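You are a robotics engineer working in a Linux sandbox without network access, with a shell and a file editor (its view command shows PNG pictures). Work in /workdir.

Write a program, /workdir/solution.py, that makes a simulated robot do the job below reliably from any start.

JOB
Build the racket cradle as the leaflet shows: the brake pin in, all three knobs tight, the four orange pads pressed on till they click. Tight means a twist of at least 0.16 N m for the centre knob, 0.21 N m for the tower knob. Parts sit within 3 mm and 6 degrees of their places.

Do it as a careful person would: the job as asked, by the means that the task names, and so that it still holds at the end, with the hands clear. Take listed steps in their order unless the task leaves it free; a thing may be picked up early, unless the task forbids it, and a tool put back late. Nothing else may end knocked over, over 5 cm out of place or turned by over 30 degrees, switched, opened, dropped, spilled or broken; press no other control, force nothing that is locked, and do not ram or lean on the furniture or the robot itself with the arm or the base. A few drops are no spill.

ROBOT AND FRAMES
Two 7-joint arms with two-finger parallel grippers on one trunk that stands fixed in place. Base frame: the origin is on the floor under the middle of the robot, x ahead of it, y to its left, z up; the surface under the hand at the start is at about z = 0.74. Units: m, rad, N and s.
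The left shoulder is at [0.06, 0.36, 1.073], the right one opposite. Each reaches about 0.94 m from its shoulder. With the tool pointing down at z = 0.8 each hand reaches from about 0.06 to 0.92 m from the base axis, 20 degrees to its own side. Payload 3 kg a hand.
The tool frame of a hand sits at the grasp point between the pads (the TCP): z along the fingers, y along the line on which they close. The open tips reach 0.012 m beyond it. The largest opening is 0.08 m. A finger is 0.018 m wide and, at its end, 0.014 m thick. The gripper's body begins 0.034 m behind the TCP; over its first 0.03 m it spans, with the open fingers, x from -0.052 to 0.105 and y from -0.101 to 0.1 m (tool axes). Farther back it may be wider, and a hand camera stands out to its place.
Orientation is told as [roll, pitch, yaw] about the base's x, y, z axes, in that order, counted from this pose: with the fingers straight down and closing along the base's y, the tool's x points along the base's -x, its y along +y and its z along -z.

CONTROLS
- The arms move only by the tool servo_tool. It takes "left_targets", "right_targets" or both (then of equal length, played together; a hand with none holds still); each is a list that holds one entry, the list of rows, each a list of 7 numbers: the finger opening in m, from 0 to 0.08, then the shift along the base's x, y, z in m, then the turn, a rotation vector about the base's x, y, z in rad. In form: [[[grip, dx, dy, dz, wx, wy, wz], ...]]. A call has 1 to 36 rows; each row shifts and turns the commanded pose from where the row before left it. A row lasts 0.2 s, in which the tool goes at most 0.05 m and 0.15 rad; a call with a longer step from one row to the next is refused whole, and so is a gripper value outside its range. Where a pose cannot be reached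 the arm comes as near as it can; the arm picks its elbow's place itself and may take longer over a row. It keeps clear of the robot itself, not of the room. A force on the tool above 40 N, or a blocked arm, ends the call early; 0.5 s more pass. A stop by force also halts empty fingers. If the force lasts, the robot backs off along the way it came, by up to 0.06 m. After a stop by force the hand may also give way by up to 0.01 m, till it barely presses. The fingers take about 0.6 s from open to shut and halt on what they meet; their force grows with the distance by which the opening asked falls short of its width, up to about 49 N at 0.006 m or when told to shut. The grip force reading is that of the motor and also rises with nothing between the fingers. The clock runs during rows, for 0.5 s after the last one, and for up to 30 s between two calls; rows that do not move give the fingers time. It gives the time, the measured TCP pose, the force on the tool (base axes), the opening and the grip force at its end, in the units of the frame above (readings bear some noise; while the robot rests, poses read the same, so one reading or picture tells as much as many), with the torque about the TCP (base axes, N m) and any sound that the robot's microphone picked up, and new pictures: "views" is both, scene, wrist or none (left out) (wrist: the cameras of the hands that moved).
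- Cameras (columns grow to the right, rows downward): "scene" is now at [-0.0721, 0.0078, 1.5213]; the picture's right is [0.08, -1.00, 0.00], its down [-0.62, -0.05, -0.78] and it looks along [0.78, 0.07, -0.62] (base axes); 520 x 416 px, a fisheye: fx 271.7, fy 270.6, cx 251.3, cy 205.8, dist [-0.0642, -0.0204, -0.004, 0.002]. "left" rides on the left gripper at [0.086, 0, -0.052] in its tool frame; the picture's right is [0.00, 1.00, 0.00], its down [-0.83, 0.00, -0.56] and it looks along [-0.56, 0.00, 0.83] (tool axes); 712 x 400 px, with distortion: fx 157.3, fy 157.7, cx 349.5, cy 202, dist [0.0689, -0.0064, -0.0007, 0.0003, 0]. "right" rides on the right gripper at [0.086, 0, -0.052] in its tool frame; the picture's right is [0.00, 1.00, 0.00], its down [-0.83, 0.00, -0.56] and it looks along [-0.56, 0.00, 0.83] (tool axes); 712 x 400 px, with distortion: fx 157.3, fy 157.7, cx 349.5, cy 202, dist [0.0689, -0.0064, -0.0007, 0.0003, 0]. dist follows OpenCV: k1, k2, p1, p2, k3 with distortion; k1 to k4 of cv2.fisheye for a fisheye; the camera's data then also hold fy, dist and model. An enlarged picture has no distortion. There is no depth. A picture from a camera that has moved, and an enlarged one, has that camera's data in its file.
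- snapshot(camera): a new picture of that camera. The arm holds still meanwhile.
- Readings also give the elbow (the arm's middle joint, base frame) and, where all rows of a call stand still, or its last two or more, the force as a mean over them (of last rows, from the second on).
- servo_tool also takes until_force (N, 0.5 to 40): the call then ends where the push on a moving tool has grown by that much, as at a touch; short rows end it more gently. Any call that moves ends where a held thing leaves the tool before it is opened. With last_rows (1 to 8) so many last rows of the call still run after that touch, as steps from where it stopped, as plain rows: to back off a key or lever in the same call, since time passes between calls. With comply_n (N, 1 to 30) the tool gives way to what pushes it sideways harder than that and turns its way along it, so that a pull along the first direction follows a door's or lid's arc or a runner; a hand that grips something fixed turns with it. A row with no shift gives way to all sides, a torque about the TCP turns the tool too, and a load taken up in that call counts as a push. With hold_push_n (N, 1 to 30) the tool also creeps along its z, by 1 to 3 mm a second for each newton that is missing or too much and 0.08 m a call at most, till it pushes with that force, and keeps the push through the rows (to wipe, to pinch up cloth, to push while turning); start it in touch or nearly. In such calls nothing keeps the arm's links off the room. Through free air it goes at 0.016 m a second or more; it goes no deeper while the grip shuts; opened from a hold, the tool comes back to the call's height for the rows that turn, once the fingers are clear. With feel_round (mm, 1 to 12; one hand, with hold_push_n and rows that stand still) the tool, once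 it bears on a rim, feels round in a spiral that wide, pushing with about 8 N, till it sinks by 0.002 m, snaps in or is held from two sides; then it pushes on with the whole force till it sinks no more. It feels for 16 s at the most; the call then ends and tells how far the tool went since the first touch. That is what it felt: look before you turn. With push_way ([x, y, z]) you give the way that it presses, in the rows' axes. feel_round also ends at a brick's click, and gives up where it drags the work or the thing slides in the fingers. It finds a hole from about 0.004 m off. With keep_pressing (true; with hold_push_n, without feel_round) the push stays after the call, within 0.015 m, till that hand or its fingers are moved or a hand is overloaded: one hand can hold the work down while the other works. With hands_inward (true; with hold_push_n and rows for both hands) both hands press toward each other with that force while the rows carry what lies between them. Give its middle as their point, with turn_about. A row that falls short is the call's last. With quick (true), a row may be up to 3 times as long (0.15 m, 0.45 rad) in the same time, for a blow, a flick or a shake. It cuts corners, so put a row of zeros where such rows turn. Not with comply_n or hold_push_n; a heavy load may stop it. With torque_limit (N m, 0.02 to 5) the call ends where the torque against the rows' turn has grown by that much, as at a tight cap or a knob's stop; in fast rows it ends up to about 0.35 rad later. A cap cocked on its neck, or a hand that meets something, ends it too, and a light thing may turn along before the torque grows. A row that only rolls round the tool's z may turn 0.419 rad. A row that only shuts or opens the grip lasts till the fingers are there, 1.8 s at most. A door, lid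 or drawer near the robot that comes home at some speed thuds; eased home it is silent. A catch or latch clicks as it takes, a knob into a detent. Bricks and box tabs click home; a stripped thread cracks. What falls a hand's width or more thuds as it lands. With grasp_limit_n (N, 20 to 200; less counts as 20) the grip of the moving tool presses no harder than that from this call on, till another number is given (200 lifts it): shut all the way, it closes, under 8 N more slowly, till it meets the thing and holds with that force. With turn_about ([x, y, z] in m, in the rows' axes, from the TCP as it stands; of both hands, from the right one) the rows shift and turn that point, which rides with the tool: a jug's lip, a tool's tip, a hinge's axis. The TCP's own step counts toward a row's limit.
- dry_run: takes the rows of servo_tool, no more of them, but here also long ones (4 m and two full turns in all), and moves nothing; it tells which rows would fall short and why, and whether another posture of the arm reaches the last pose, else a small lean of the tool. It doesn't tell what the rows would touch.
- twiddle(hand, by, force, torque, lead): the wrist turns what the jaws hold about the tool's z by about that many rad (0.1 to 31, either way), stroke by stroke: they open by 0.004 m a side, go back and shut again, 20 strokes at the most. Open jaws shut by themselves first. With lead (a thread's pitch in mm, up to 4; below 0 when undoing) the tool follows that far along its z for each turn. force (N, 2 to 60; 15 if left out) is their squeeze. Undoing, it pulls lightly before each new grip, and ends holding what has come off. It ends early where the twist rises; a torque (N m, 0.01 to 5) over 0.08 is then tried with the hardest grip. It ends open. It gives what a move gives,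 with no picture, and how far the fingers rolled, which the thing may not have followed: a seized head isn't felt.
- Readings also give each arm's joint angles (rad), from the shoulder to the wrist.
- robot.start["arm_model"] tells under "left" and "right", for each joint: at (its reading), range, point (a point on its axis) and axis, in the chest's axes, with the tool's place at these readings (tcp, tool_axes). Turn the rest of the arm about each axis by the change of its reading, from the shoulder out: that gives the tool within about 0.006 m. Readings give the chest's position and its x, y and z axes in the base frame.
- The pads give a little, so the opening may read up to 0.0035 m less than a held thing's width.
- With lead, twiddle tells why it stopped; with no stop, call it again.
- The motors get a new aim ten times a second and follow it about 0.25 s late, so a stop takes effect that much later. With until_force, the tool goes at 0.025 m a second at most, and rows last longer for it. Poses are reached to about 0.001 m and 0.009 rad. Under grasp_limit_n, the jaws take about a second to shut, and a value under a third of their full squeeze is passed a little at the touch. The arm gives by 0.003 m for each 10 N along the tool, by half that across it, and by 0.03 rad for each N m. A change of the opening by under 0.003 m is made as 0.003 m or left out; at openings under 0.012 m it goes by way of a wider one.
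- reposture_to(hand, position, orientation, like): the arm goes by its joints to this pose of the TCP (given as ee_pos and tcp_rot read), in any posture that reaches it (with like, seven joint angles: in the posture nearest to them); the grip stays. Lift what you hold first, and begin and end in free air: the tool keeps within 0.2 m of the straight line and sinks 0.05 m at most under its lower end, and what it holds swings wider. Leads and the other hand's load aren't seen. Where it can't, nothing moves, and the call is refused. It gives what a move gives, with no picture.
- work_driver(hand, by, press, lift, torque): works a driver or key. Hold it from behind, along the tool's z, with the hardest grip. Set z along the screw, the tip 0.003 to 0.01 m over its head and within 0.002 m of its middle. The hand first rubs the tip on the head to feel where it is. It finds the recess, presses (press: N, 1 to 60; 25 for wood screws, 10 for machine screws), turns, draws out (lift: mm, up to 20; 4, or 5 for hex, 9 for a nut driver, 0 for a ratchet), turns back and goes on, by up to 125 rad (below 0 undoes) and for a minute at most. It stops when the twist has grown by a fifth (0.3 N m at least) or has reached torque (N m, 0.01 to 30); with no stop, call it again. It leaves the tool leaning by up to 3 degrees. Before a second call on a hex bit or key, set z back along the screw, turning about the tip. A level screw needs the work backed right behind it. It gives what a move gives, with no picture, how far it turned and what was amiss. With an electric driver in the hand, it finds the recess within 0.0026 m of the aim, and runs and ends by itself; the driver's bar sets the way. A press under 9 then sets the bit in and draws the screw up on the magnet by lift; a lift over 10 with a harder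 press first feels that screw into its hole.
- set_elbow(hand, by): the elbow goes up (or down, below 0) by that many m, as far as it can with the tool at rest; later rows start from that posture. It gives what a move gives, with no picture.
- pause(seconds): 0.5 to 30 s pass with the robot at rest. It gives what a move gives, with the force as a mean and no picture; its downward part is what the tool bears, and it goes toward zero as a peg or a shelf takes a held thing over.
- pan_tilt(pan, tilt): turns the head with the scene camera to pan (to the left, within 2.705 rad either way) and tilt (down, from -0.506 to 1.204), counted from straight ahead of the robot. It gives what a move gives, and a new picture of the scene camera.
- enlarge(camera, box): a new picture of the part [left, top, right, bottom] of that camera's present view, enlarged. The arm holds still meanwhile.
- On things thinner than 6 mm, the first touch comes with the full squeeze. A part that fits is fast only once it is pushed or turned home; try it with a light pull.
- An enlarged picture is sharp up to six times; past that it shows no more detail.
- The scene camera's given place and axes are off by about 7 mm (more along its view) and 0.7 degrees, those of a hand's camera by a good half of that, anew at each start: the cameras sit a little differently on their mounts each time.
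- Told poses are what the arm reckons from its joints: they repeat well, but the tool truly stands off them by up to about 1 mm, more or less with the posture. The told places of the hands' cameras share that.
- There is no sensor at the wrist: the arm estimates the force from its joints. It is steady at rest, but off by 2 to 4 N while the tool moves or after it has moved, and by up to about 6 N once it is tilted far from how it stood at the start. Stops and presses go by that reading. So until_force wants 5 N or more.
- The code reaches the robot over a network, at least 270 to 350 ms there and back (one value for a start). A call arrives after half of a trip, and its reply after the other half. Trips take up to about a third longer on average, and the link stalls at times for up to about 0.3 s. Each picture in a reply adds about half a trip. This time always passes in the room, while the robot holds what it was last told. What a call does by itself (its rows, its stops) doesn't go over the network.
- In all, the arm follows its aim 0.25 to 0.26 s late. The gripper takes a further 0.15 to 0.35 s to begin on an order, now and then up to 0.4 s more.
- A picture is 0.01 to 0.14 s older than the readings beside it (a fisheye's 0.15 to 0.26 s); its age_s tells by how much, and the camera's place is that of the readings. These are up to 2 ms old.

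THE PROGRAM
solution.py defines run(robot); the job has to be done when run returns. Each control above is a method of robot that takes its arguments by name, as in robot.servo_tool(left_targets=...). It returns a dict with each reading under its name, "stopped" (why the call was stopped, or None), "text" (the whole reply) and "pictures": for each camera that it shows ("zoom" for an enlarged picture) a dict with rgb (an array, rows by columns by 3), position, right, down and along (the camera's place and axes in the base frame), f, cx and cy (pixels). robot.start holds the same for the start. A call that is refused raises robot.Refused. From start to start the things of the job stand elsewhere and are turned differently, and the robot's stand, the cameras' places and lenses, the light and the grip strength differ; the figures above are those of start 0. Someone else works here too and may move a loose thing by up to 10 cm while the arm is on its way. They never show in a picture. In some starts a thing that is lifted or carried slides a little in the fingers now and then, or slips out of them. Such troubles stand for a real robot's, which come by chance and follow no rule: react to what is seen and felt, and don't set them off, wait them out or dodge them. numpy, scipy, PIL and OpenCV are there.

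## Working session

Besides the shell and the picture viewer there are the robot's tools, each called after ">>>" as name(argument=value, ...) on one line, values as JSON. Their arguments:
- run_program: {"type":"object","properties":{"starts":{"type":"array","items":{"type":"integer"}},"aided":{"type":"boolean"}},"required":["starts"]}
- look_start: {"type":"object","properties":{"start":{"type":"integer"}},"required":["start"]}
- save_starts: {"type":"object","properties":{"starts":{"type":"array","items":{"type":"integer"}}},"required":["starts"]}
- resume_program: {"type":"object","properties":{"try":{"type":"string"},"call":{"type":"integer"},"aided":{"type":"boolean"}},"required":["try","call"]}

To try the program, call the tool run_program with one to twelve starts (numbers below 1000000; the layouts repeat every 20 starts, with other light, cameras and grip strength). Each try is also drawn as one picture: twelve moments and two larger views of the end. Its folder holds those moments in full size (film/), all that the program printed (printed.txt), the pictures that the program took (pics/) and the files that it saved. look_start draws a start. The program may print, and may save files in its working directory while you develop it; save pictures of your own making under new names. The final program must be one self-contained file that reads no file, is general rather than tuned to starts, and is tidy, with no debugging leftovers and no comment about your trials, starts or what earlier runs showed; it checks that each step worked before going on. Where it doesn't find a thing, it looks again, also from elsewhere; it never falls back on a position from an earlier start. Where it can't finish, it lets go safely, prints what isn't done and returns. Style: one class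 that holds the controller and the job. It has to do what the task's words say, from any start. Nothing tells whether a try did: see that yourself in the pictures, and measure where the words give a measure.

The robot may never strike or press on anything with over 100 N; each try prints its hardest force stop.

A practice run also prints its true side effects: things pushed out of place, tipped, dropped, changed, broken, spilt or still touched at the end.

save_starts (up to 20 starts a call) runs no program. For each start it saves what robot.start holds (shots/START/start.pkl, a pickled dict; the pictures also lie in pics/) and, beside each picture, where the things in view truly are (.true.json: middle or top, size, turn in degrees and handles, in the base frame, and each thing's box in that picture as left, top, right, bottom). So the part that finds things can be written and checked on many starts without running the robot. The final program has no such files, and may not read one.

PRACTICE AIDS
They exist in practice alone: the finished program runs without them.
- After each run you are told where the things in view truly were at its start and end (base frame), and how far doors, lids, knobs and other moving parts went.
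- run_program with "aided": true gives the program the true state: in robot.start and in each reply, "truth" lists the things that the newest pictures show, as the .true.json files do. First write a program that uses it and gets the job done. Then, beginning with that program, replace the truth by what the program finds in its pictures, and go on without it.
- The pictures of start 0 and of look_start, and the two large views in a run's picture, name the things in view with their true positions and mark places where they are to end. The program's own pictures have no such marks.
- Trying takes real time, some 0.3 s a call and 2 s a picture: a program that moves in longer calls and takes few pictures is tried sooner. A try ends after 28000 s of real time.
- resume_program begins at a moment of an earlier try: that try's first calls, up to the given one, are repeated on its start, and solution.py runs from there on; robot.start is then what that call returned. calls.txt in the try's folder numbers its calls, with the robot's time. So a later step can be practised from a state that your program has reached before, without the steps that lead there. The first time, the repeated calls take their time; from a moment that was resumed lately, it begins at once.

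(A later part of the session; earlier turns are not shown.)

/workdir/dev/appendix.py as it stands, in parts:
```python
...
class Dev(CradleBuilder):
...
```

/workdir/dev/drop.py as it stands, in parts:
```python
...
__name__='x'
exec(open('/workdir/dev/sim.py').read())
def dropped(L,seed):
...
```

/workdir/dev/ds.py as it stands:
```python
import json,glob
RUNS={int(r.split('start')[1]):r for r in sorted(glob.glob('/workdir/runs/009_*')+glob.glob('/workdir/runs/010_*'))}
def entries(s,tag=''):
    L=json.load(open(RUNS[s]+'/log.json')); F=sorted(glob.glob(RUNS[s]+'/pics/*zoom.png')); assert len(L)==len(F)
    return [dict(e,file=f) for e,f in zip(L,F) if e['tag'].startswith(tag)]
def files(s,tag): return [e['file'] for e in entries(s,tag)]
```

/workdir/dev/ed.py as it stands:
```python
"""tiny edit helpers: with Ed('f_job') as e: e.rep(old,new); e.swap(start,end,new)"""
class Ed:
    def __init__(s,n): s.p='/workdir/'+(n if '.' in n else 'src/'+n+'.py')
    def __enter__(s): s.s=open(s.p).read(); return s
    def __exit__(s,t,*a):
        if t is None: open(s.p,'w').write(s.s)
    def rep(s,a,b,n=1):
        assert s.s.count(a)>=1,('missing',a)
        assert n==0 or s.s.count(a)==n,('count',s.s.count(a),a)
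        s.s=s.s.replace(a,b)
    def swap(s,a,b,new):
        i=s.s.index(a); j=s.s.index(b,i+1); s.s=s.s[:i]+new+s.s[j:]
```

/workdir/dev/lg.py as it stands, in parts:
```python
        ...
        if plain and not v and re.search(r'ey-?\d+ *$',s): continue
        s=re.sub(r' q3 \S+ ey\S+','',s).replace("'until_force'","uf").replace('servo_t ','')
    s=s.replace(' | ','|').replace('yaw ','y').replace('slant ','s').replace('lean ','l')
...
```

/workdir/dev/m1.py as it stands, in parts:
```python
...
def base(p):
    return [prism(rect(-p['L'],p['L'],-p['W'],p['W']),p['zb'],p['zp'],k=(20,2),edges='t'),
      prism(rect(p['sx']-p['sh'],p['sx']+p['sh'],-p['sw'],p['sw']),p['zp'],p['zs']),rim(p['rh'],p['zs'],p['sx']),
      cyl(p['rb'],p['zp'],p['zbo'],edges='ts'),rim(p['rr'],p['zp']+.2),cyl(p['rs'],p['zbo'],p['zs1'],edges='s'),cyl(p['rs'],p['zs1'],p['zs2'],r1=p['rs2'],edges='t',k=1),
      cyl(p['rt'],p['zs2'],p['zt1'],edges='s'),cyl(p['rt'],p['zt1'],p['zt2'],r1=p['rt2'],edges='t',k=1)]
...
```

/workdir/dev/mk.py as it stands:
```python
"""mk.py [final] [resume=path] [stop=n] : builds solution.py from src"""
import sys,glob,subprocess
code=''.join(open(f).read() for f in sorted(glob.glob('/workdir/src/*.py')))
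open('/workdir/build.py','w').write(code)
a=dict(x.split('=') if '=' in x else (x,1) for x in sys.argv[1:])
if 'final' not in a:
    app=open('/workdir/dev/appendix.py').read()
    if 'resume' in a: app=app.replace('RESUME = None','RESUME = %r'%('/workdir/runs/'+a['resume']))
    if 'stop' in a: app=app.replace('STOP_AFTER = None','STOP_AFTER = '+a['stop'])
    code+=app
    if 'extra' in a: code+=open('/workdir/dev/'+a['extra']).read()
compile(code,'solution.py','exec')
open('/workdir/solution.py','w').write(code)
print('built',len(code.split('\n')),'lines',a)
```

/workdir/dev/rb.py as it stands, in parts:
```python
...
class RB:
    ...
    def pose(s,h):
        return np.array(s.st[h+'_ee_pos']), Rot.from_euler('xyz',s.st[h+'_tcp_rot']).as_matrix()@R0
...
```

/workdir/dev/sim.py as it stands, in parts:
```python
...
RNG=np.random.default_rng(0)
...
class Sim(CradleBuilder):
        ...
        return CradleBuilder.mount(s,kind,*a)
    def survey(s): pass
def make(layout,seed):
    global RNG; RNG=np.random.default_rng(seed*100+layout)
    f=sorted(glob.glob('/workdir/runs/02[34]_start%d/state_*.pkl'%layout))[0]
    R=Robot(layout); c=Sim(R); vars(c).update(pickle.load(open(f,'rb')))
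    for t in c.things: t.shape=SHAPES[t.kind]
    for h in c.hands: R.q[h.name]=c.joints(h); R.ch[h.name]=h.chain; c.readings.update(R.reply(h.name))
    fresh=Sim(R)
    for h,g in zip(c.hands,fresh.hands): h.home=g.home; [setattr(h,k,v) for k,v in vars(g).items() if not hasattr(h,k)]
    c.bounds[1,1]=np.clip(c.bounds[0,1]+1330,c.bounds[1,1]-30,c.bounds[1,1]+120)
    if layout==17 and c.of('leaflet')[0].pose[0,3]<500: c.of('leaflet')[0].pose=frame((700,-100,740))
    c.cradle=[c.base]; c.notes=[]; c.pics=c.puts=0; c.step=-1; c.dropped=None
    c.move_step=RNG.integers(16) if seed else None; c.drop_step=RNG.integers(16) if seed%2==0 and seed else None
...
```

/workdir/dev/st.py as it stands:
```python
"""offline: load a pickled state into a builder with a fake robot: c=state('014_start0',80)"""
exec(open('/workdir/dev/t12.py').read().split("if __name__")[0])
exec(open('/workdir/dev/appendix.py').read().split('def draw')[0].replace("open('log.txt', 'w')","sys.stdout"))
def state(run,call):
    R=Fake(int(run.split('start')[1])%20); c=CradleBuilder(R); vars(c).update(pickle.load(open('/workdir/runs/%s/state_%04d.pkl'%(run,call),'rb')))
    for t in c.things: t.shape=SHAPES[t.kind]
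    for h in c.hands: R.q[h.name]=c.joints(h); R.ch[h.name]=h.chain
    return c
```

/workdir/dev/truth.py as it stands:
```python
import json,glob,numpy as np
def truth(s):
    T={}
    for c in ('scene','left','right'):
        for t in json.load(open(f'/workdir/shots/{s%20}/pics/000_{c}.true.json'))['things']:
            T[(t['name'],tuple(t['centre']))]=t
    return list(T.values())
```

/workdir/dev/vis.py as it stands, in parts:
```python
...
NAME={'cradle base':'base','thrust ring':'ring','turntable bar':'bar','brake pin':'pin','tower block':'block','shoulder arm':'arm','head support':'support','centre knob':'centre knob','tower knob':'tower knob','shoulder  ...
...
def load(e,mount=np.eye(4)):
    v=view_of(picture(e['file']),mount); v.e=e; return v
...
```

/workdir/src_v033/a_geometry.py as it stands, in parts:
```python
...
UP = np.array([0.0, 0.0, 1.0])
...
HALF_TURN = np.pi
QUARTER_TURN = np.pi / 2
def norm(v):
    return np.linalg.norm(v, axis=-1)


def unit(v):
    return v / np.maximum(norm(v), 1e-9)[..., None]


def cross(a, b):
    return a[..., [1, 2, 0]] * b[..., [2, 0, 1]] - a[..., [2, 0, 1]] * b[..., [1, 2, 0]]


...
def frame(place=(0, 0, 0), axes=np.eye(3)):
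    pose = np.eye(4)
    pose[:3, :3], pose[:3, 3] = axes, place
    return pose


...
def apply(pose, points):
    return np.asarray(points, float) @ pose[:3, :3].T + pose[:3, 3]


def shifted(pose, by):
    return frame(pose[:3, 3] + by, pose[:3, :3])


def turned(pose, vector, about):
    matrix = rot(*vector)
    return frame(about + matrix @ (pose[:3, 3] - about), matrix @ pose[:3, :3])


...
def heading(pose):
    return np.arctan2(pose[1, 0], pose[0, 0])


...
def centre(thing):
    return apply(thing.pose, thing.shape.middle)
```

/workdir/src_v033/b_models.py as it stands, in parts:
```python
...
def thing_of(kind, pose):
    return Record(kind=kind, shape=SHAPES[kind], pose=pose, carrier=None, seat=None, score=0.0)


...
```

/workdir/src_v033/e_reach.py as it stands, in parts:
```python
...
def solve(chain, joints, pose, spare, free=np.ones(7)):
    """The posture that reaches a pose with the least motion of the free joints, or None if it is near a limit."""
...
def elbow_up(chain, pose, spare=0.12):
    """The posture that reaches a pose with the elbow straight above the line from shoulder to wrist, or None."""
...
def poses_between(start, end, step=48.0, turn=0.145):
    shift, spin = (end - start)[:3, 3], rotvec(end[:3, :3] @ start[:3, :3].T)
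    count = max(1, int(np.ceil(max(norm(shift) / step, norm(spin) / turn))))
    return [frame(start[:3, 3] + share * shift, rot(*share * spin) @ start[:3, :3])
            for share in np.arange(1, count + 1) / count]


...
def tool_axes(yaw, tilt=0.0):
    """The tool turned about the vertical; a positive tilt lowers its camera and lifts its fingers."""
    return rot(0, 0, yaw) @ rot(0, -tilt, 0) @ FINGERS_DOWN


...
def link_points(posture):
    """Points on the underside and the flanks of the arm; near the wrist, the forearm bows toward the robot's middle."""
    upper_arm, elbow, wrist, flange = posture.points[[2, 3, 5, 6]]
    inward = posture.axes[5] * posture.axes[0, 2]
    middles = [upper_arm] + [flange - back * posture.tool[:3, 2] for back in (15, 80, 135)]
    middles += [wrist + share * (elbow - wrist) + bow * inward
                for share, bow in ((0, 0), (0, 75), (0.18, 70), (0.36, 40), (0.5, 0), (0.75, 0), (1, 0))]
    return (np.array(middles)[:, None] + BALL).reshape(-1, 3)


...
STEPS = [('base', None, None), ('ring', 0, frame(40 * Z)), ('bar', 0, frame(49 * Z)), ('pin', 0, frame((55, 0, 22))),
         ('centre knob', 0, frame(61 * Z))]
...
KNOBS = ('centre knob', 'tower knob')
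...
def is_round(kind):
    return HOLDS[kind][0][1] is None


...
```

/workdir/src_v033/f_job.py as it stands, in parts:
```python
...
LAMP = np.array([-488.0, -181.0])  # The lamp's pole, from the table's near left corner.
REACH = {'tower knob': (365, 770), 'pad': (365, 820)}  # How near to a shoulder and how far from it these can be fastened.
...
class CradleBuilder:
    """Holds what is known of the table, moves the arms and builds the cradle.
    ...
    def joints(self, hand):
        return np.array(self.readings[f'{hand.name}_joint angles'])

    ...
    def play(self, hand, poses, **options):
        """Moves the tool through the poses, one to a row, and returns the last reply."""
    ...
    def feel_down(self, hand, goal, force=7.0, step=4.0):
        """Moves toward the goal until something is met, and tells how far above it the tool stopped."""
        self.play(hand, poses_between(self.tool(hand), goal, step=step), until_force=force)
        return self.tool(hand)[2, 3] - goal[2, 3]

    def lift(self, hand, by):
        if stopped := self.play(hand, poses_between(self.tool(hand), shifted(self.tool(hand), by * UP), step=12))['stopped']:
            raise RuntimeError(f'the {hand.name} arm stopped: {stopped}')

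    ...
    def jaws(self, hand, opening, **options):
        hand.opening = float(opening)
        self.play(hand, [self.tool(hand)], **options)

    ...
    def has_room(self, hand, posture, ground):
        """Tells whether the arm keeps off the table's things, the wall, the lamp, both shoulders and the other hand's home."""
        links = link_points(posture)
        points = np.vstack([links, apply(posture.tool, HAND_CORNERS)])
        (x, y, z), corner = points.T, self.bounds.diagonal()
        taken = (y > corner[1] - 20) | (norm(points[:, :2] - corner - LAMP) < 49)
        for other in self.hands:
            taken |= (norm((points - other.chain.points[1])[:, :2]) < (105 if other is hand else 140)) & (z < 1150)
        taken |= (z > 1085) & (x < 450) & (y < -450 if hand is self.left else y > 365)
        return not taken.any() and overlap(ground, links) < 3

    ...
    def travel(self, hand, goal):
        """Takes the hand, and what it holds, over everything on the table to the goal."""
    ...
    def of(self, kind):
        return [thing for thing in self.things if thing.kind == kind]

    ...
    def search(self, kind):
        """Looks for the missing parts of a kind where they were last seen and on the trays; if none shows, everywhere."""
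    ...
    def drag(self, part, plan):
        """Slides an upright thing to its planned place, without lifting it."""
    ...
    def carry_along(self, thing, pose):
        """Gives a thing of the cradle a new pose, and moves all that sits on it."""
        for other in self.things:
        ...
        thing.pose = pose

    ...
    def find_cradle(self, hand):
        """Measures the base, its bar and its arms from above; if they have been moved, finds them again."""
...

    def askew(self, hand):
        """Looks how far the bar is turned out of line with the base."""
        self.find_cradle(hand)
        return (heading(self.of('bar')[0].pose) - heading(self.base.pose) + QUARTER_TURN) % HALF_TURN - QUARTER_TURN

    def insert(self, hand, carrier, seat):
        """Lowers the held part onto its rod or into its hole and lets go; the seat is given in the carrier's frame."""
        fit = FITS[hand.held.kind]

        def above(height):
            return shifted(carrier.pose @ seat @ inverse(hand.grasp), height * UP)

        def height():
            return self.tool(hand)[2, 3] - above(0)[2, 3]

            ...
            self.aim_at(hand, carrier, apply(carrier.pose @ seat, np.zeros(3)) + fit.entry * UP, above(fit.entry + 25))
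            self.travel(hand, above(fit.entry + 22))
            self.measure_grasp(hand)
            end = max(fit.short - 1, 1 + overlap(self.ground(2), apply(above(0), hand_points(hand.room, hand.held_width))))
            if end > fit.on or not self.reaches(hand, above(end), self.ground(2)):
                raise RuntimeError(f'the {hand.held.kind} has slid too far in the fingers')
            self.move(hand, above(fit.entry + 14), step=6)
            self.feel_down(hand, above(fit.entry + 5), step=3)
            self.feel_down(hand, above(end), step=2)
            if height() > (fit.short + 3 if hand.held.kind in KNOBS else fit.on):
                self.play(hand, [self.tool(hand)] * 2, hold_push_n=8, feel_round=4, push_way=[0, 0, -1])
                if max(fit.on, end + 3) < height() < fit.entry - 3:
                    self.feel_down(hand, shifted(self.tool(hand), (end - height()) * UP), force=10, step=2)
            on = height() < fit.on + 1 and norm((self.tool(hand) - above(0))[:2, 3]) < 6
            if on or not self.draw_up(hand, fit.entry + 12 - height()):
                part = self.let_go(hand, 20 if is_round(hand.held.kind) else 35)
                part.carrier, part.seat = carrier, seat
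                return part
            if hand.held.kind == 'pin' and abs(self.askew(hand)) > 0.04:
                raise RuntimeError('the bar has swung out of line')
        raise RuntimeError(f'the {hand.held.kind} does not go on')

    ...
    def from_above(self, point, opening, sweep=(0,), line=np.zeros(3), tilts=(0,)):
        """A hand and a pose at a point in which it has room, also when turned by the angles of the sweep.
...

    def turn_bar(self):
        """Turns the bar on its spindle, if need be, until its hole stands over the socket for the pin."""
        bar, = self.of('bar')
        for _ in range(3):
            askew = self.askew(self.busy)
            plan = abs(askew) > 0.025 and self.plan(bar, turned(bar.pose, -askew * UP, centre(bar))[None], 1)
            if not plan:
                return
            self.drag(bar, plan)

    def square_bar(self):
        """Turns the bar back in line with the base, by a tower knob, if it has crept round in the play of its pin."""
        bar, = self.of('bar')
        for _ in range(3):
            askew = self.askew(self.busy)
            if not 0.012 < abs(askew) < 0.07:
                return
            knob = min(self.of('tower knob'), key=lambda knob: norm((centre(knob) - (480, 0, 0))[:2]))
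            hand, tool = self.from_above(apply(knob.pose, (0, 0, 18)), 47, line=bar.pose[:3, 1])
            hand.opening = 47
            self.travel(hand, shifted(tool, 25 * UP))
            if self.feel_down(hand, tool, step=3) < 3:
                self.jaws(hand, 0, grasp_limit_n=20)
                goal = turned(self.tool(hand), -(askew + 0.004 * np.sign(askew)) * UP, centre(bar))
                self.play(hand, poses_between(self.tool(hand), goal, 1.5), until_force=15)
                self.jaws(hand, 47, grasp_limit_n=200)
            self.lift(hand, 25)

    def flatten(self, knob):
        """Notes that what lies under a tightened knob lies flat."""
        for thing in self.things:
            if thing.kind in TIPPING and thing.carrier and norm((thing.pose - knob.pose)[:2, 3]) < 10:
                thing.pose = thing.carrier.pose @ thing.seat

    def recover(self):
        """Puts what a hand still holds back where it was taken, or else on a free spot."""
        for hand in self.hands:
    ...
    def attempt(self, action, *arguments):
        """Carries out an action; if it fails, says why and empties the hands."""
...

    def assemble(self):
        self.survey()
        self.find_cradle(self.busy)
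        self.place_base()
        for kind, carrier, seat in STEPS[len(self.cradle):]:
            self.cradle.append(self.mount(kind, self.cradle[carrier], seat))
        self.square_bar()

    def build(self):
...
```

View /tmp/a.png

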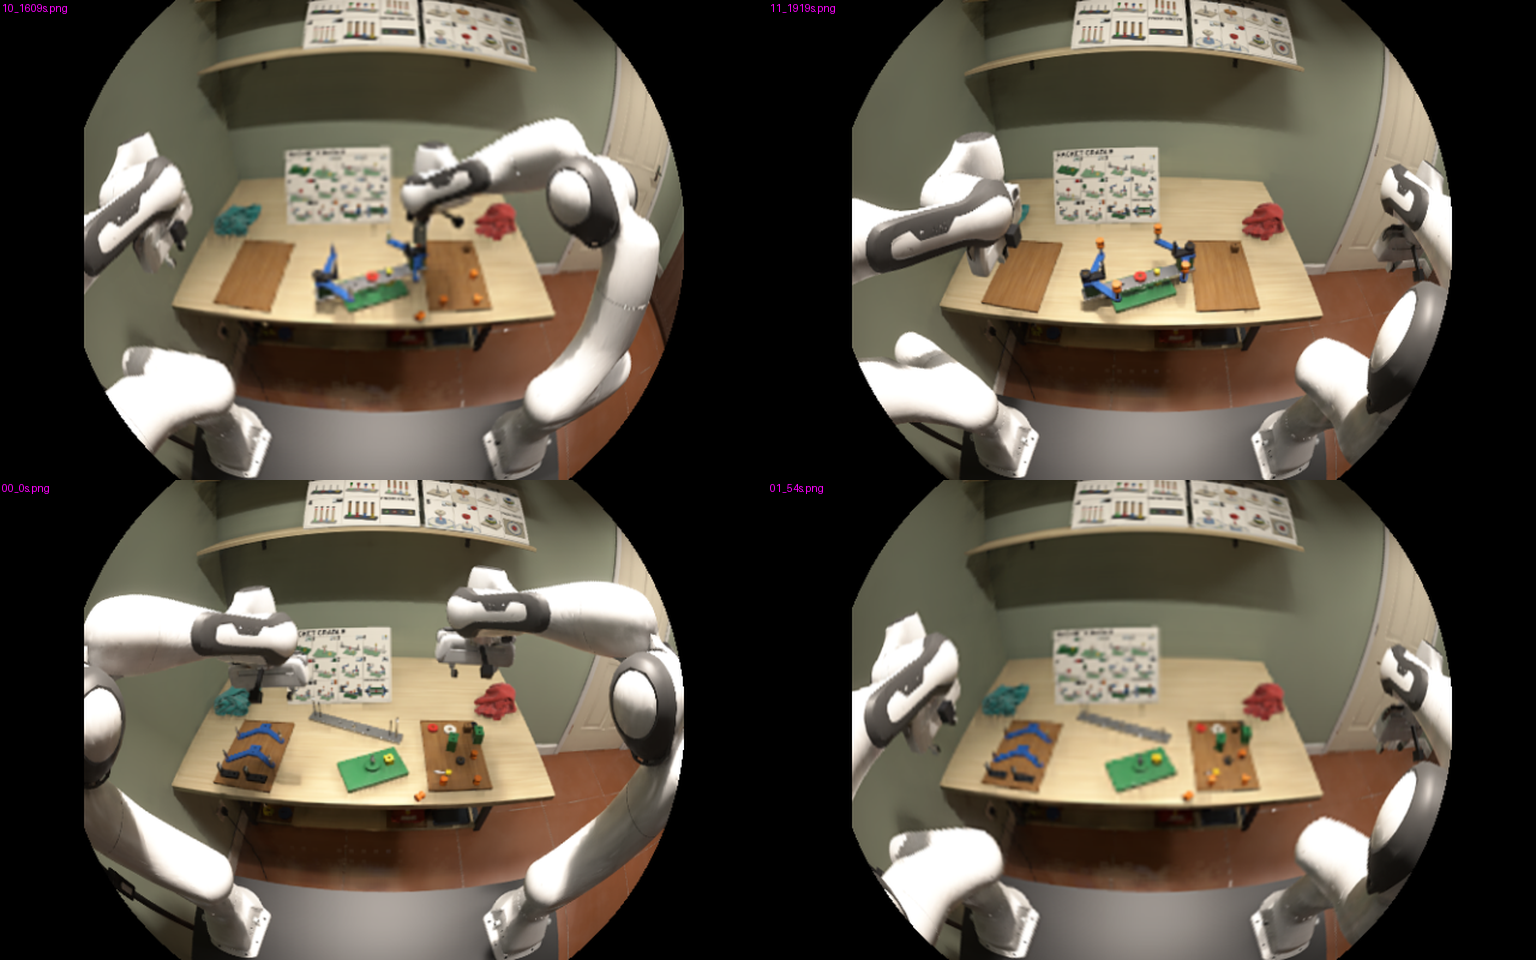

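```bash
cd /workdir; export OMP_NUM_THREADS=1 OPENBLAS_NUM_THREADS=1; cat > dev/t31.py <<'E'
exec(open('/workdir/dev/st.py').read())
import re
def posture(ch,pos,yaw,sl,q3):
    best=None
    for sgn in (1,-1):
        T=frame(pos,tool_axes(np.radians(yaw),sgn*np.radians(sl))); p=elbow_up(ch,T,0.0)
        if not p: continue
        q=p.joints.copy()
        for k in np.linspace(0,q3,6)[1:]:
            q[2]=k; p=solve(ch,q,T,-1,np.arange(7)!=2)
            if not p: break
            q=p.joints.copy()
        if p: yield p
rows=[]
for d in sorted(glob.glob('/workdir/runs/0[23]*_start*')):
    try: L=open(d+'/log.txt').read(); f=sorted(glob.glob(d+'/state_*.pkl'))[0]; st=pickle.load(open(f,'rb'))
    except Exception: continue
    ch=st['left'].chain; b=st['bounds']; lamp=np.array([b[0,0],b[0,1]+1330])+LAMP
    for m in re.finditer(r'#(\d+) t\d+ \w+ l .*?\((-?[\d.]+) (-?[\d.]+) (-?[\d.]+) \| yaw (\S+) slant (\S+)\).*?q3 (\S+) ey(\S+)(.*)',L):
        n,x,y,z,yaw,sl,q3,ey=map(float,m.groups()[:8])
        if ey<385: continue
        P=list(posture(ch,(x,y,z),yaw,sl,q3))
        if not P: continue
        p=min(P,key=lambda p:abs(p.points[3,1]-ey)); e=p.points[3]
        rows.append((norm(e[:2]-lamp),d[14:],int(n),(e[:2]-lamp).round(),round(e[2]),round(e[1]-ey),p.axes[3].round(2),round(norm(link_points(p)[:,:2]-lamp).min()),'LEANT' if 'leant' in m.group(9) else ''))
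rows.sort(key=lambda r:r[0])
for r in rows[:22]: print('%.0f'%r[0],*r[1:])
E
python dev/t31.py
```

```text
126 033_start47 779 [ -29. -123.] 1361 -2 [ 0.22  0.97 -0.09] 68 LEANT
140 029_start20 479 [  47. -132.] 1319 0 [-0.07  0.96 -0.26] 81 
140 033_start20 454 [  47. -131.] 1319 2 [-0.07  0.96 -0.26] 82 
140 029_start20 749 [  47. -132.] 1319 -1 [-0.08  0.96 -0.26] 82 
148 029_start24 567 [  48. -140.] 1319 -1 [-0.08  0.96 -0.26] 90 
153 029_start24 515 [  47. -146.] 1319 0 [-0.09  0.96 -0.25] 95 
154 029_start24 547 [  48. -146.] 1320 0 [-0.09  0.96 -0.25] 95 
154 029_start24 531 [  48. -146.] 1320 1 [-0.09  0.96 -0.25] 96 
166 033_start48 195 [  56. -157.] 1322 0 [-0.11  0.97 -0.22] 108 
191 029_start23 36 [ -98. -164.] 1315 0 [-0.03  0.95 -0.3 ] 101 
192 033_start23 52 [-101. -164.] 1313 1 [-0.03  0.95 -0.3 ] 101 
193 030_start26 116 [  -2. -193.] 1318 0 [-0.07  0.96 -0.27] 135 
197 030_start26 220 [  -2. -197.] 1319 1 [-0.08  0.96 -0.26] 138 
199 029_start21 649 [ -97. -173.] 1314 0 [-0.04  0.96 -0.29] 110 
200 025_start9 364 [ -51. -194.] 1319 0 [-0.07  0.96 -0.26] 133 
203 029_start23 309 [ -98. -178.] 1319 -2 [-0.07  0.96 -0.26] 113 
203 029_start21 539 [ -98. -178.] 1315 1 [-0.05  0.96 -0.28] 114 
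204 027_start12 86 [ -97. -179.] 1316 1 [-0.06  0.96 -0.28] 114 
204 033_start52 120 [-101. -178.] 1315 0 [-0.04  0.96 -0.29] 114 
205 029_start25 364 [  51. -199.] 1319 1 [-0.08  0.96 -0.26] 147 
206 027_start11 573 [-100. -180.] 1318 0 [-0.07  0.96 -0.27] 114 
208 027_start11 673 [-100. -182.] 1319 0 [-0.07  0.96 -0.26] 116 
```

```bash
cd /workdir; export OMP_NUM_THREADS=1 OPENBLAS_NUM_THREADS=1; cat > /tmp/e.py <<'E'
exec(open('/workdir/dev/ed.py').read())
with Ed('e_reach') as e:
    e.rep('''    """Points on the underside and the flanks of the arm; near the wrist, the forearm bows toward the robot's middle."""''',
          '''    """Points on the underside and the flanks of the arm; the elbow is broad, and the forearm bows toward the robot's middle."""''')
    e.rep('''(0.75, 0), (1, 0))]
''','''(0.75, 0), (1, 0))]
    middles += [elbow + side * posture.axes[3] for side in (-55, 55)]
''')
with Ed('f_job') as e:
    e.rep("corner - LAMP) < 49)","corner - LAMP) < 32)")
E
python /tmp/e.py; python dev/t22.py 033 | cut -c1-330
```

```text
arm          later n 24 median [-0.1 -0.1 -0.1] sd [0.54 0.43 0.32] | big: 
arm          gauge n 25 median [ 0.  -0.1 -0.2] sd [0.64 0.44 0.19] | big: 
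bar          later n 12 median [ 0.4  0.1 -0.6] sd [0.5  0.35 0.27] | big: 
bar          gauge n 12 median [ 0.1 -0.3 -0.9] sd [0.48 0.33 0.19] | big: 
block        later n 25 median [-0.5  0.2  0.1] sd [0.32 0.57 0.27] | big: 
block        gauge n 26 median [-0.6  0.1  0. ] sd [0.42 0.31 0.1 ] | big: 
centre knob  later n 12 median [-1.1  0.2 -0.2] sd [0.52 0.34 0.36] | big: 
centre knob  gauge n 12 median [-1.2 -0.  -0. ] sd [0.55 0.36 0.22] | big: 
pad          later n 38 median [-0.5  0.2 -0.2] sd [0.96 0.39 0.29] | big: 3/56#140[-2.8 -0.2 0.1] moved[0 0 2.]
pad          gauge n 39 median [-0.4  0.   0.2] sd [0.77 0.4  0.24] | big: 
pin          later n 17 median [-0.2  0.  -0.5] sd [1.54 0.25 1.14] | big: 3/54#43[ 4 -0.2 -0.7] moved[-0 -1 -1.] 3/56#38[-2.2 0.3 2.5] moved[-0 -0 7.]
pin          gauge n 17 median [-0.4 -0.  -0.6] sd [0.99 0.24 0.8 ] | big: 3/54#42[ 4 -0.7 -1.4] moved[0 0 0.]
ring         later n 12 median [-0.4  0.1 -0.2] sd [0.44 0.17 0.38] | big: 
ring         gauge n 12 median [-0.3  0.3  0. ] sd [0.29 0.58 0.69] | big: 
support      later n 26 median [-0.2  0.   0. ] sd [0.48 0.56 0.46] | big: 3/49#105[-2.2 1  1.1] moved[-1 -0 -1.] 3/49#107[-2.3 0.3 1.6] moved[-1 -0 -1.]
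support      gauge n 25 median [-0.   0.1  0. ] sd [0.8  0.58 0.21] | big: 3/49#103[-4.4 -0.5 -2.7] moved[0 0 0.]
tower knob   later n 24 median [-0.7  0.1 -0.3] sd [0.34 0.4  0.4 ] | big: 
tower knob   gauge n 24 median [-0.9  0.3 -0.2] sd [0.58 0.53 0.14] | big: 3/52#93[ 1.7 -1.1 -0.1] moved[0 0 0.] 3/52#102[ 1.9 -1 -0.2] moved[0 0 0.]
MOVED
arm 3/35 79 moved [ 1.8 -0.4  2. ] err [-0.8  0.6  0.8] tilt 4 3.8
pad 3/24 147 moved [ 0.4 -1.2  2.5] err [-1.4  0.4 -0. ] tilt 1 0.3
pad 3/56 132 moved [ 0.6 -0.1  7.9] err [-1.6  0.4 -7.8] tilt 1 0.2
pad 3/56 140 moved [0.2 0.1 2.3] err [-3.3 -0.  -0.1] tilt 0 2.2
pin 3/47 37 moved [-1.8 -0.5 -1.4] err [ 1.2 -0.8  1.2] tilt 0 0.4
pin 3/56 38 moved [-0.5 -0.3  6.9] err [-2.4  0.4  2. ] tilt 90 89.8
tower knob 3/56 106 moved [0.7 0.3 2.2] err [-1.7 -0.1 -2.6] tilt 2 0.4
```

```bash
cd /workdir; for r in 47 50 56; do echo == $r; grep -B16 -A3 "feel_round" runs/033_start$r/log.txt | sed -e 's/^ *//' -e 's/ q3 [^ ]* ey[^ ]*//' -e "s/{'hold_push.*\]}/FEEL/" -e 's/stopped in row.*first touch//' | grep -v "^> \|picture\|repostu" | awk '/track True bar/{b=""} {b=b "\n" $0} /let_go support/{print b; b=""}' | cut -c1-200 | tail -12; done
```

```text
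== 47
== 50
== 56
```

```bash
cd /workdir; cat > dev/fr.py <<'E'
"""fr.py RUN least: context of feel_round calls that went sideways by more than least mm"""
import sys,glob,re
for d in sorted(glob.glob('/workdir/runs/%s*'%sys.argv[1])):
    L=[l.strip() for l in open(d+'/log.txt')]
    for i,s in enumerate(L):
        m=re.search(r'feel_round.*first touch: \[(.*?)\]',s)
        if not m: continue
        v=[float(x)*1000 for x in m.group(1).split(',')]
        if (v[0]**2+v[1]**2)**.5<float(sys.argv[2]): continue
        print('==',d[14:])
        j=max(k for k in range(i) if L[k].startswith('< track'))
        for t in L[j:i+6]:
            if t.startswith('> ') or 'picture' in t or t.startswith('< aim') or t.startswith('< insert'): continue
            t=re.sub(r' q3 \S+ ey\S+','',t); t=re.sub(r"\{'hold_push.*\]\}",'FEEL',t); t=re.sub(r'stopped in row.*first touch|the \w+ tool went since the first touch','',t)
            t=t.replace("{'until_force'","{uf").replace('servo_t ','').replace(' | ','|').replace('yaw ','y').replace('slant ','s').replace('lean ','l')
            print(t[:150])
E
python dev/fr.py 033_start50 3; python dev/fr.py 033_start56 3;  python dev/fr.py 033_start52 3; python dev/fr.py 033_start35 4
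```

```text
== 033_start50
< track True bar(431.3 84.3 788.9|y63.8 l0.1) s0.86
#413 t915 l 3  (361.2 -57.7 924.7|y-116.2 s0.4) w25.5 F[0, -1, -3] Tz0.06
TRUE support (370, -40, 939) y-116 t0
< measure_grasp  (360.6 -58.9 911.8|y-115.8 l0.4) in tool [-0.94 -0.03 12.94] [ 0.3 -0.1 -0.4] bias [ 1.   0.  -0.6]
#416 t918 l 2  (361.3 -58.2 917.2|y-116.7 s0.2) w25.5 F[1, 0, -2] Tz0.10
#417 t920 l 4 {uf: 7.0} (361.2 -58.1 907.6|y-116.7 s0.7) w25.5 F[1, 0, -1] Tz0.14
#418 t923 l 15 {uf: 7.0} (360.7 -58.4 885.4|y-116.7 s0.3) w25.5 F[0, -1, -1] Tz0.00 stopped in row 14 (left hand): TOUCH
#419 t941 l 2 FEEL (362.0 -63.1 870.4|y-116.5 s1.4) w25.5 F[2, 2, 5] Tz0.16  : [0.0015, -0.0037, -0.0026]
#420 t944 l 1  (361.9 -62.6 871.7|y-116.6 s1.3) w39.6 F[-1, 0, -1] Tz0.12
#421 t946 l 3  (360.7 -62.2 902.3|y-116.6 s1.3) w39.6 F[0, 1, -3] Tz0.17
< let_go support(361.7 -63.6 857.4|y-116.1 l1.4) s0.84
== 033_start56
< track True bar(646.4 142.3 788.9|y118.7 l0.2) s0.80
#467 t1102 l 4  (699.6 45.6 953.9|y-61.2 s0.3) w18.1 F[-1, 2, 2] Tz0.00
TRUE support (713, 20, 938) y-61 t0
< measure_grasp  (723.4 2.1 911.3|y-61.1 l0.3) in tool [-49.82   0.12  41.76] [-0.  -0.1 -0.1] bias [ 0.7  0.  -0.4]
#470 t1105 l 2  (699.5 45.8 945.7|y-61.6 s0.5) w18.1 F[-1, 1, 1] Tz0.18
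#471 t1107 l 4 {uf: 7.0} (700.0 44.7 936.9|y-61.6 s0.5) w18.1 F[-1, 1, 1] Tz0.16
#472 t1110 l 18 {uf: 7.0} (700.0 45.2 915.0|y-61.5 s0.3) w18.1 F[0, 1, 0] Tz0.19 stopped in row 14 (left hand): TOUCH
#473 t1121 l 2 FEEL (697.6 49.0 901.3|y-61.1 s4.3) w18.1 F[-1, 2, 2] Tz0.13 : [-0.0024, 0.0035, -0.0136]
#474 t1122 l 1  (697.6 49.0 901.3|y-61.1 s4.3) w31.1 F[-1, 2, 2] Tz0.13
#475 t1124 l 3  (697.7 49.3 935.7|y-61.1 s4.3) w31.1 F[0, 2, 1] Tz0.19
< let_go support(723.2 2.8 863.4|y-60.9 l4.4) s0.78
== 033_start52
< track True arm(767.6 138.4 850.8|y25.3 l0.1) s0.84
#701 t1828 r 3  (745.1 29.5 946.0|y25.4 s11.3) w22.1 F[2, 1, 1] Tz0.03
TRUE pad (745, 29, 943) y112 t0
< measure_grasp  (745.3 29.5 929.4|y10.4 l0.2) in tool [ 2.98  0.07 15.91] [ 1.3 11.1 15. ] bias [-1.9 -0.   1.2]
#704 t1832 r 2  (745.9 30.5 937.3|y25.4 s11.1) w22.1 F[0, 0, 1] Tz0.01
#705 t1834 r 4 {uf: 7.0} (745.6 29.7 928.4|y25.4 s11.1) w22.1 F[1, 1, 1] Tz0.07
#706 t1837 r 10 {uf: 7.0} (746.1 29.9 918.1|y25.2 s11.2) w23.8 F[3, 0, -1] Tz-0.02 stopped in row 10 (right hand): TOUCH
#707 t1855 r 2 FEEL (748.8 36.8 907.0|y25.2 s11.3) w23.8 F[3, -2, 9] Tz-0.02  : [0.0021, 0.0077, -0.0007]
#708 t1858 r 10 {uf: 14} (746.9 37.8 930.0|y25.3 s11.0) w23.8 F[0, 0, -2] Tz-0.22
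#709 t1860 r 4  (771.5 42.6 1009.0|y25.3 s11.0) w23.8 F[1, 0, 0] Tz-0.03
TRUE pin (671, 95, 793) y-144 t4; pad (772, 42, 1006) y112 t0; arm (736, 130, 879) y29 t0; knob (480, -4, 882) y-155 t0; bar (621, 70, 839) y28 t0; kn
== 033_start52
< track True arm(762.5 146.6 850.8|y28.6 l0.2) s0.84
#712 t1864 r 3  (746.7 37.2 945.1|y28.6 s11.2) w23.8 F[0, -1, 0] Tz-0.11
TRUE pad (747, 36, 942) y115 t0
< measure_grasp  (746.9 37.0 928.8|y13.9 l0.3) in tool [ 2.99  0.11 15.96] [ 1.3 11.1 14.7] bias [-0.6 -0.   0.4]
#715 t1868 r 2  (747.0 37.2 937.7|y28.6 s11.1) w23.8 F[1, 0, 1] Tz-0.02
#716 t1870 r 4 {uf: 7.0} (746.8 37.6 928.2|y28.6 s11.1) w23.8 F[2, 1, 1] Tz-0.03
#717 t1873 r 10 {uf: 7.0} (746.7 37.6 919.7|y28.5 s11.3) w23.8 F[2, 0, 1] Tz0.03 stopped in row 9 (right hand): TOUCH
#718 t1891 r 2 FEEL (748.0 31.6 906.7|y28.2 s11.4) w23.8 F[2, 1, 9] Tz0.04  : [0.0001, -0.0055, -0.0015]
#719 t1893 r 1  (747.8 32.2 907.7|y28.2 s11.3) w37.7 F[1, 1, 1] Tz-0.06
#720 t1894 r 2  (746.6 31.1 921.2|y27.7 s10.9) w37.7 F[0, 2, -2] Tz-0.12
< let_go pad(748.1 31.8 890.5|y13.5 l0.3) s0.82
== 033_start35
< track True bar(524.9 220.1 789.0|y80.3 l0.1) s0.87
#568 t1378 l 3  (496.6 62.3 925.8|y-55.0 s0.3) w31.1 F[1, 0, -1] Tz0.11
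TRUE knob (496, 62, 921) y-100 t0
< measure_grasp  (497.0 61.8 912.3|y-9.9 l0.1) in tool [-0.31  0.13 13.38] [  0.1   0.3 -45.1] bias [-1.   0.   0.6]
#571 t1381 l 2  (497.9 62.6 917.0|y-55.0 s0.2) w31.1 F[0, 1, 0] Tz0.24
#572 t1383 l 4 {uf: 7.0} (497.1 62.3 907.1|y-54.7 s0.5) w31.1 F[1, 0, -1] Tz0.05
#573 t1385 l 8 {uf: 7.0} (498.0 61.5 899.3|y-54.7 s0.7) w31.1 F[0, 2, 0] Tz0.06 stopped in row 7 (left hand): TOUCH
#574 t1403 l 2 FEEL (502.3 59.4 890.0|y-54.4 s1.1) w31.1 F[5, 14, 7] Tz-0.04  : [0.0042, -0.0012, -0.0021]
#575 t1406 l 1  (502.1 59.9 891.6|y-54.4 s0.9) w46.1 F[-1, -1, 0] Tz0.02
#576 t1407 l 2  (499.0 54.3 907.5|y-54.8 s0.5) w46.1 F[-1, 1, 0] Tz0.10
< let_go tower knob(502.7 59.4 876.6|y-9.3 l1.0) s0.84
== 033_start35
< track True arm(496.3 61.8 850.5|y-101.7 l0.3) s0.82
#798 t1965 r 1  (602.9 98.9 947.9|y-58.2 s84.5) w20.9 F[0, 0, -2] Tz0.25
TRUE pad (598, 107, 944) y-43 t6
< measure_grasp  (596.4 109.0 928.8|y-146.7 l0.1) in tool [-17.51  -0.15  13.56] [-64.1 -65.7  70.9] bias [-4.1 -0.   2.9]
#801 t1968 r 2  (602.6 99.1 939.5|y-58.0 s84.5) w20.9 F[2, 1, -2] Tz0.40
#802 t1970 r 3 {uf: 7.0} (602.6 98.9 931.1|y-58.0 s84.7) w22.3 F[1, 2, -1] Tz0.31
#803 t1972 r 10 {uf: 7.0} (603.7 98.2 922.7|y-58.0 s84.7) w22.3 F[2, 0, 1] Tz0.24 stopped in row 8 (right hand): TOUCH
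#804 t1981 r 2 FEEL (601.8 101.1 910.2|y-57.8 s85.1) w22.3 F[0, 1, 1] Tz0.23 : [-0.0019, 0.0037, -0.0118]
#805 t1982 r 1  (602.6 101.1 909.9|y-57.8 s84.9) w38.4 F[1, 1, -2] Tz0.33
#806 t1984 r 2  (602.6 100.7 930.4|y-57.8 s84.8) w38.4 F[0, 1, -2] Tz0.07
< let_go pad(595.4 111.2 891.6|y-146.5 l0.8) s0.65
```

```bash
cd /workdir; export OMP_NUM_THREADS=1 OPENBLAS_NUM_THREADS=1; cat > dev/t32.py <<'E'
"""end deviations from the ideal places, in the base's frame"""
exec(open('/workdir/dev/vis.py').read())
import pickle
for d in sorted(glob.glob('/workdir/runs/'+sys.argv[1]+'_start*')):
    S=pickle.load(open(d+'/shots.pkl','rb')); T=S[-1]['truth']
    b=[t for t in T if t['name']=='cradle base'][0]
    mine=[p for k,p,s,c in S[-1]['things'] if k=='base'][0]
    B=frame(np.r_[np.array(b['centre'][:2])*1e3,740],mine[:3,:3]); cr=[thing_of('base',B)]
    for k,c,s in STEPS[1:]: cr.append(thing_of(k,cr[c].pose@s))
    out=[]
    for t in T:
        k=NAME.get(t['name'])
        if k in (None,'base','ring','pin','centre knob'): continue
        c=np.array(t['centre'])*1e3; o=min([x for x in cr if x.kind==k],key=lambda x:norm(centre(x)-c))
        dy=(t['yaw']-np.degrees(heading(o.pose))+90)%180-90
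        out.append('%s %.1f%s'%(k[:3],norm((centre(o)-c)[:2]),'' if is_round(k) else '/%+.0f'%dy))
    print(d[-7:],' '.join(sorted(out)))
E
python dev/t32.py 033; ls start0 start0/pics; python - <<'E'
import json
j=json.load(open('/workdir/start0/pics/000_scene.json')); print(j.keys())
E
```

```text
start20 arm 0.5/-3 arm 1.7/-4 bar 0.0/-1 blo 0.8/-3 blo 0.8/-4 pad 4.5 pad 5.4 pad 6.3 sup 0.6/-3 sup 0.7/-3 tow 0.3 tow 0.7
start23 arm 1.3/-0 arm 1.9/+1 bar 1.4/-0 blo 1.2/-2 blo 2.9/-1 pad 2.2 pad 3.5 pad 4.7 sup 1.0/-4 sup 2.6/+3 tow 0.3 tow 2.4
start24 arm 0.7/+1 arm 1.4/-2 bar 1.0/-1 blo 0.2/-3 blo 1.0/+1 pad 2.7 pad 3.4 pad 4.2 sup 0.1/-4 sup 1.0/-4 tow 0.7 tow 1.5
start35 arm 0.5/-1 arm 1.4/-2 bar 1.0/-1 blo 0.7/-2 blo 2.0/-1 pad 0.3 pad 2.1 pad 3.7 sup 0.8/-3 sup 1.2/-4 tow 1.0 tow 1.5
start47 arm 0.7/-1 arm 0.8/+2 bar 1.0/-0 blo 1.0/-0 blo 1.1/-1 pad 2.2 pad 2.9 pad 3.5 sup 0.3/-3 sup 1.1/-3 tow 0.5 tow 1.7
start48 arm 0.6/-1 arm 1.9/-2 bar 1.0/-1 blo 1.3/-1 blo 1.7/-1 pad 0.7 pad 1.2 pad 3.7 sup 0.9/-4 sup 1.4/-4 tow 0.3 tow 1.2
start49 arm 0.1/-1 arm 1.1/+1 bar 1.0/+0 blo 0.2/+0 blo 1.0/+1 pad 0.2 pad 1.0 pad 1.7 sup 1.0/+3 sup 1.2/-3 tow 1.0 tow 1.1
start50 arm 1.0/-0 arm 1.5/-2 bar 0.0/+1 blo 0.2/+2 blo 1.3/-0 pad 1.8 pad 4.5 pad 4.6 sup 1.1/-2 sup 1.8/-2 tow 1.2 tow 1.7
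start51 arm 0.8/+0 arm 2.1/+0 bar 1.0/+0 blo 1.0/+0 blo 1.9/+1 pad 1.2 pad 1.5 pad 1.9 sup 1.3/-4 sup 2.0/-4 tow 0.6 tow 2.4
start52 arm 0.8/+1 arm 1.3/-2 bar 1.0/-0 blo 1.4/-1 blo 1.9/-0 pad 1.0 pad 1.6 pad 2.0 sup 1.4/-3 sup 1.9/-2 tow 0.8 tow 1.4
start54 arm 0.4/-3 arm 2.2/-1 bar 1.0/-1 blo 0.9/-1 blo 1.4/-1 pad 1.8 pad 3.6 pad 5.0 sup 1.0/-4 sup 1.4/-4 tow 0.4 tow 1.7
start56 arm 0.1/-1 arm 2.1/-1 bar 1.0/+0 blo 0.6/-2 blo 0.8/-1 pad 1.4 pad 1.7 pad 2.4 sup 0.6/-4 sup 1.1/-4 tow 0.4 tow 1.0
start0:
pics

start0/pics:
000_left.json
000_left.png
000_right.json
000_right.png
000_scene.json
000_scene.png
dict_keys(['position', 'right', 'down', 'along', 'f', 'cx', 'cy', 'fy', 'dist', 'model', 'age_s'])
```

View /workdir/start0/pics/000_scene.png

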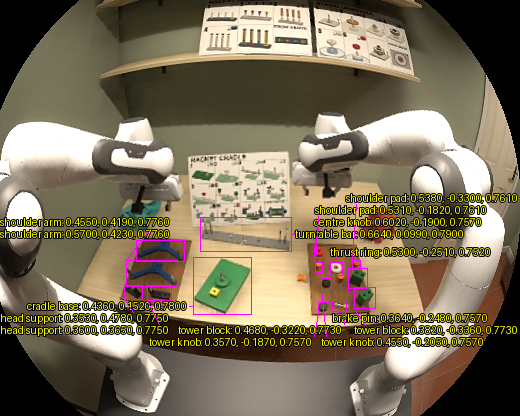

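```bash
cd /workdir; export OMP_NUM_THREADS=1 OPENBLAS_NUM_THREADS=1; cat > /tmp/e.py <<'E'
exec(open('/workdir/dev/ed.py').read())
with Ed('f_job') as e:
    e.swap("    def askew(self, hand):","    def insert(",'''    def askew(self, thing):
        """The angle by which the bar or an arm stands out of line with the base."""
        return (heading(thing.pose) - heading(self.base.pose) + QUARTER_TURN) % HALF_TURN - QUARTER_TURN

''')
    e.rep('''            if hand.held.kind == 'pin' and abs(self.askew(hand)) > 0.04:
                raise RuntimeError('the bar has swung out of line')
''','''            if hand.held.kind == 'pin':
                self.find_cradle(hand)
                if abs(self.askew(*self.of('bar'))) > 0.04:
                    raise RuntimeError('the bar has swung out of line')
''')
    e.rep('''            self.feel_down(hand, above(end), step=2)
            if height() > (fit.short + 3 if hand.held.kind in KNOBS else fit.on):
''','''            if self.feel_down(hand, above(end), step=2) > 3:
                self.feel_down(hand, above(end), force=12, step=2)
            if height() > (fit.short + 3 if hand.held.kind in KNOBS else fit.on):
''')
    e.swap("    def turn_bar(self):","    def flatten(",'''    def turn_bar(self):
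        """Turns the bar on its spindle, if need be, until its hole stands over the socket for the pin."""
        bar, = self.of('bar')
        for _ in range(3):
            self.find_cradle(self.busy)
            place = turned(bar.pose, -self.askew(bar) * UP, centre(bar))
            plan = abs(self.askew(bar)) > 0.025 and self.plan(bar, place[None], 1)
            if not plan:
                return
            self.drag(bar, plan)

    def square_up(self):
        """Turns the bar and the arms back in line with the base where they have crept round in their play."""
        self.find_cradle(self.busy)
        for thing in 3 * (self.of('bar') + self.of('arm')):
            if (0.008 if thing.kind == 'bar' else 0.013) < abs(self.askew(thing)) < 0.1:
                handles = [part for part in self.things if part.carrier is thing and part.kind in REACH]
                handle = min(handles, key=lambda part: norm((centre(part) - (480, 0, 0))[:2]))
                self.attempt(self.nudge, handle, -self.askew(thing))
                self.find_cradle(self.busy)

    def nudge(self, handle, angle):
        """Takes hold of a knob or a pad, and gently turns what carries it by a small angle."""
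        pivot, corner = handle.carrier.pose[:3, 3], handle.shape.corners.max(0)
        point, opening = apply(handle.pose, (0, 0, min(corner[2], 22))), 2 * corner[0] + 15
        hand, tool = self.from_above(point, opening, line=unit(cross(UP, point - pivot)))
        hand.opening = opening
        self.travel(hand, shifted(tool, 30 * UP))
        if self.feel_down(hand, tool, step=3) < 3:
            self.jaws(hand, 0, grasp_limit_n=20)
            goal = turned(self.tool(hand), (angle + 0.004 * np.sign(angle)) * UP, pivot)
            self.play(hand, poses_between(self.tool(hand), goal, 1.5), until_force=15)
            self.jaws(hand, opening, grasp_limit_n=200)
        self.lift(hand, 30)

''')
    e.rep("        self.square_bar()\n","        self.square_up()\n")
E
python /tmp/e.py; grep -n "resume at call" runs/033_start20/log.txt | tail -1; grep -n "> square_bar" -B3 runs/033_start{20,23,50,54}/log.txt | cut -c1-150 | grep "#\|square" | head; sed -n 40,48p src/b_models.py; sed -n 76,83p src/b_models.py
```

```text
1290:  === STEP 15 pad resume at call 747 cpu 96
runs/033_start20/log.txt:1368:> square_bar
runs/033_start23/log.txt:1334:> square_bar
runs/033_start50/log.txt:1295:> square_bar
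runs/033_start54/log.txt:1466:> square_bar
def knob_shape(colour, radius, count):
    radii = radius - 1.2 * np.maximum(np.cos(np.arange(64) * np.pi / 4), 0) ** 1.5
    outline = circle(radii, count=64)
    solids = [column(colour, 0.6 * radius, 0, 4, edges='f'), prism(colour, outline, 4, 16.8, edges='f'),
              prism(colour, outline, 16.8, 18, circle(radii - 0.8, count=64), edges='fh')]
    return body(solids, [rim(5.7, 18, count=32), rim(4.05, 18, count=32), rim(4.05, 0, facing=-1)], colour=colour,
                count=count, rests=[(UPRIGHT, np.pi / 4), (UPSIDE_DOWN, np.pi / 4), (ON_SIDE, 2 * np.pi)])


def pad_shape():
    solids = [column('orange', 12, 0, 8, pitch=2), column('orange', 12, 8, 13, tip=8.5, edges='s', pitch=2),
              column('orange', 8.5, 13, 18, tip=12, edges='s', pitch=2), column('orange', 12, 18, 26, edges='fs', pitch=2),
              column('orange', 12, 26, 27, tip=11, edges='fh')]
    return body(solids, [rim(3.9, 0, facing=-1, count=32)], colour='orange', count=4,
                rests=[(UPRIGHT, 0), (UPSIDE_DOWN, 0), (ON_SIDE, 2 * np.pi)])
```

```bash
cd /workdir; export OMP_NUM_THREADS=1 OPENBLAS_NUM_THREADS=1; cat > /tmp/e.py <<'E'
exec(open('/workdir/dev/ed.py').read())
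with Ed('dev/sim.py') as e:
    e.rep("    def survey(s): pass\n",'''    def survey(s): pass
    def square_up(s):
        for t in s.of('bar')+s.of('arm'): s.carry_along(t,turned(t.pose,RNG.choice([-.03,.03])*UP,t.pose[:3,3]))
        CradleBuilder.square_up(s)
    def nudge(s,h,a):
        CradleBuilder.nudge(s,h,a); t=h.carrier; s.carry_along(t,turned(t.pose,a*UP,t.pose[:3,3]))
    def turn_bar(s):
        if not getattr(s,'spun',0):
            s.spun=1; t,=s.of('bar'); t.pose=turned(t.pose,RNG.uniform(-.4,.4)*UP,t.pose[:3,3])
        CradleBuilder.turn_bar(s)
        if abs(s.askew(*s.of('bar')))>.025: print('bar not turned back')
''')
E
python /tmp/e.py; time python dev/sim.py 0-19 0 q
```

```text
17/0 ok cpu29 calls[361, 34] puts101 ['pad'] {'pin: the right arm finds no way': 1} 
20 of 20
real	5m12.953s
user	9m24.179s
sys	0m44.333s
```

```bash
cd /workdir; cat > dev/x_spin.py <<'E'


_turn_bar = Dev.turn_bar
def turn_bar(self):
    n = int(os.getcwd().split('start')[-1])
    if n in (61, 62) and not getattr(self, 'spun', 0):
        self.spun = 1
        bar, = self.of('bar'); old = bar.pose
        plan = self.plan(bar, turned(bar.pose, (0.35 if n == 61 else -0.2) * UP, centre(bar))[None], 1)
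        self.drag(bar, plan); bar.pose = old
    _turn_bar(self)
Dev.turn_bar = turn_bar
E
python dev/mk.py extra=x_spin.py
```

```text
built 2462 lines {'extra': 'x_spin.py'}
```

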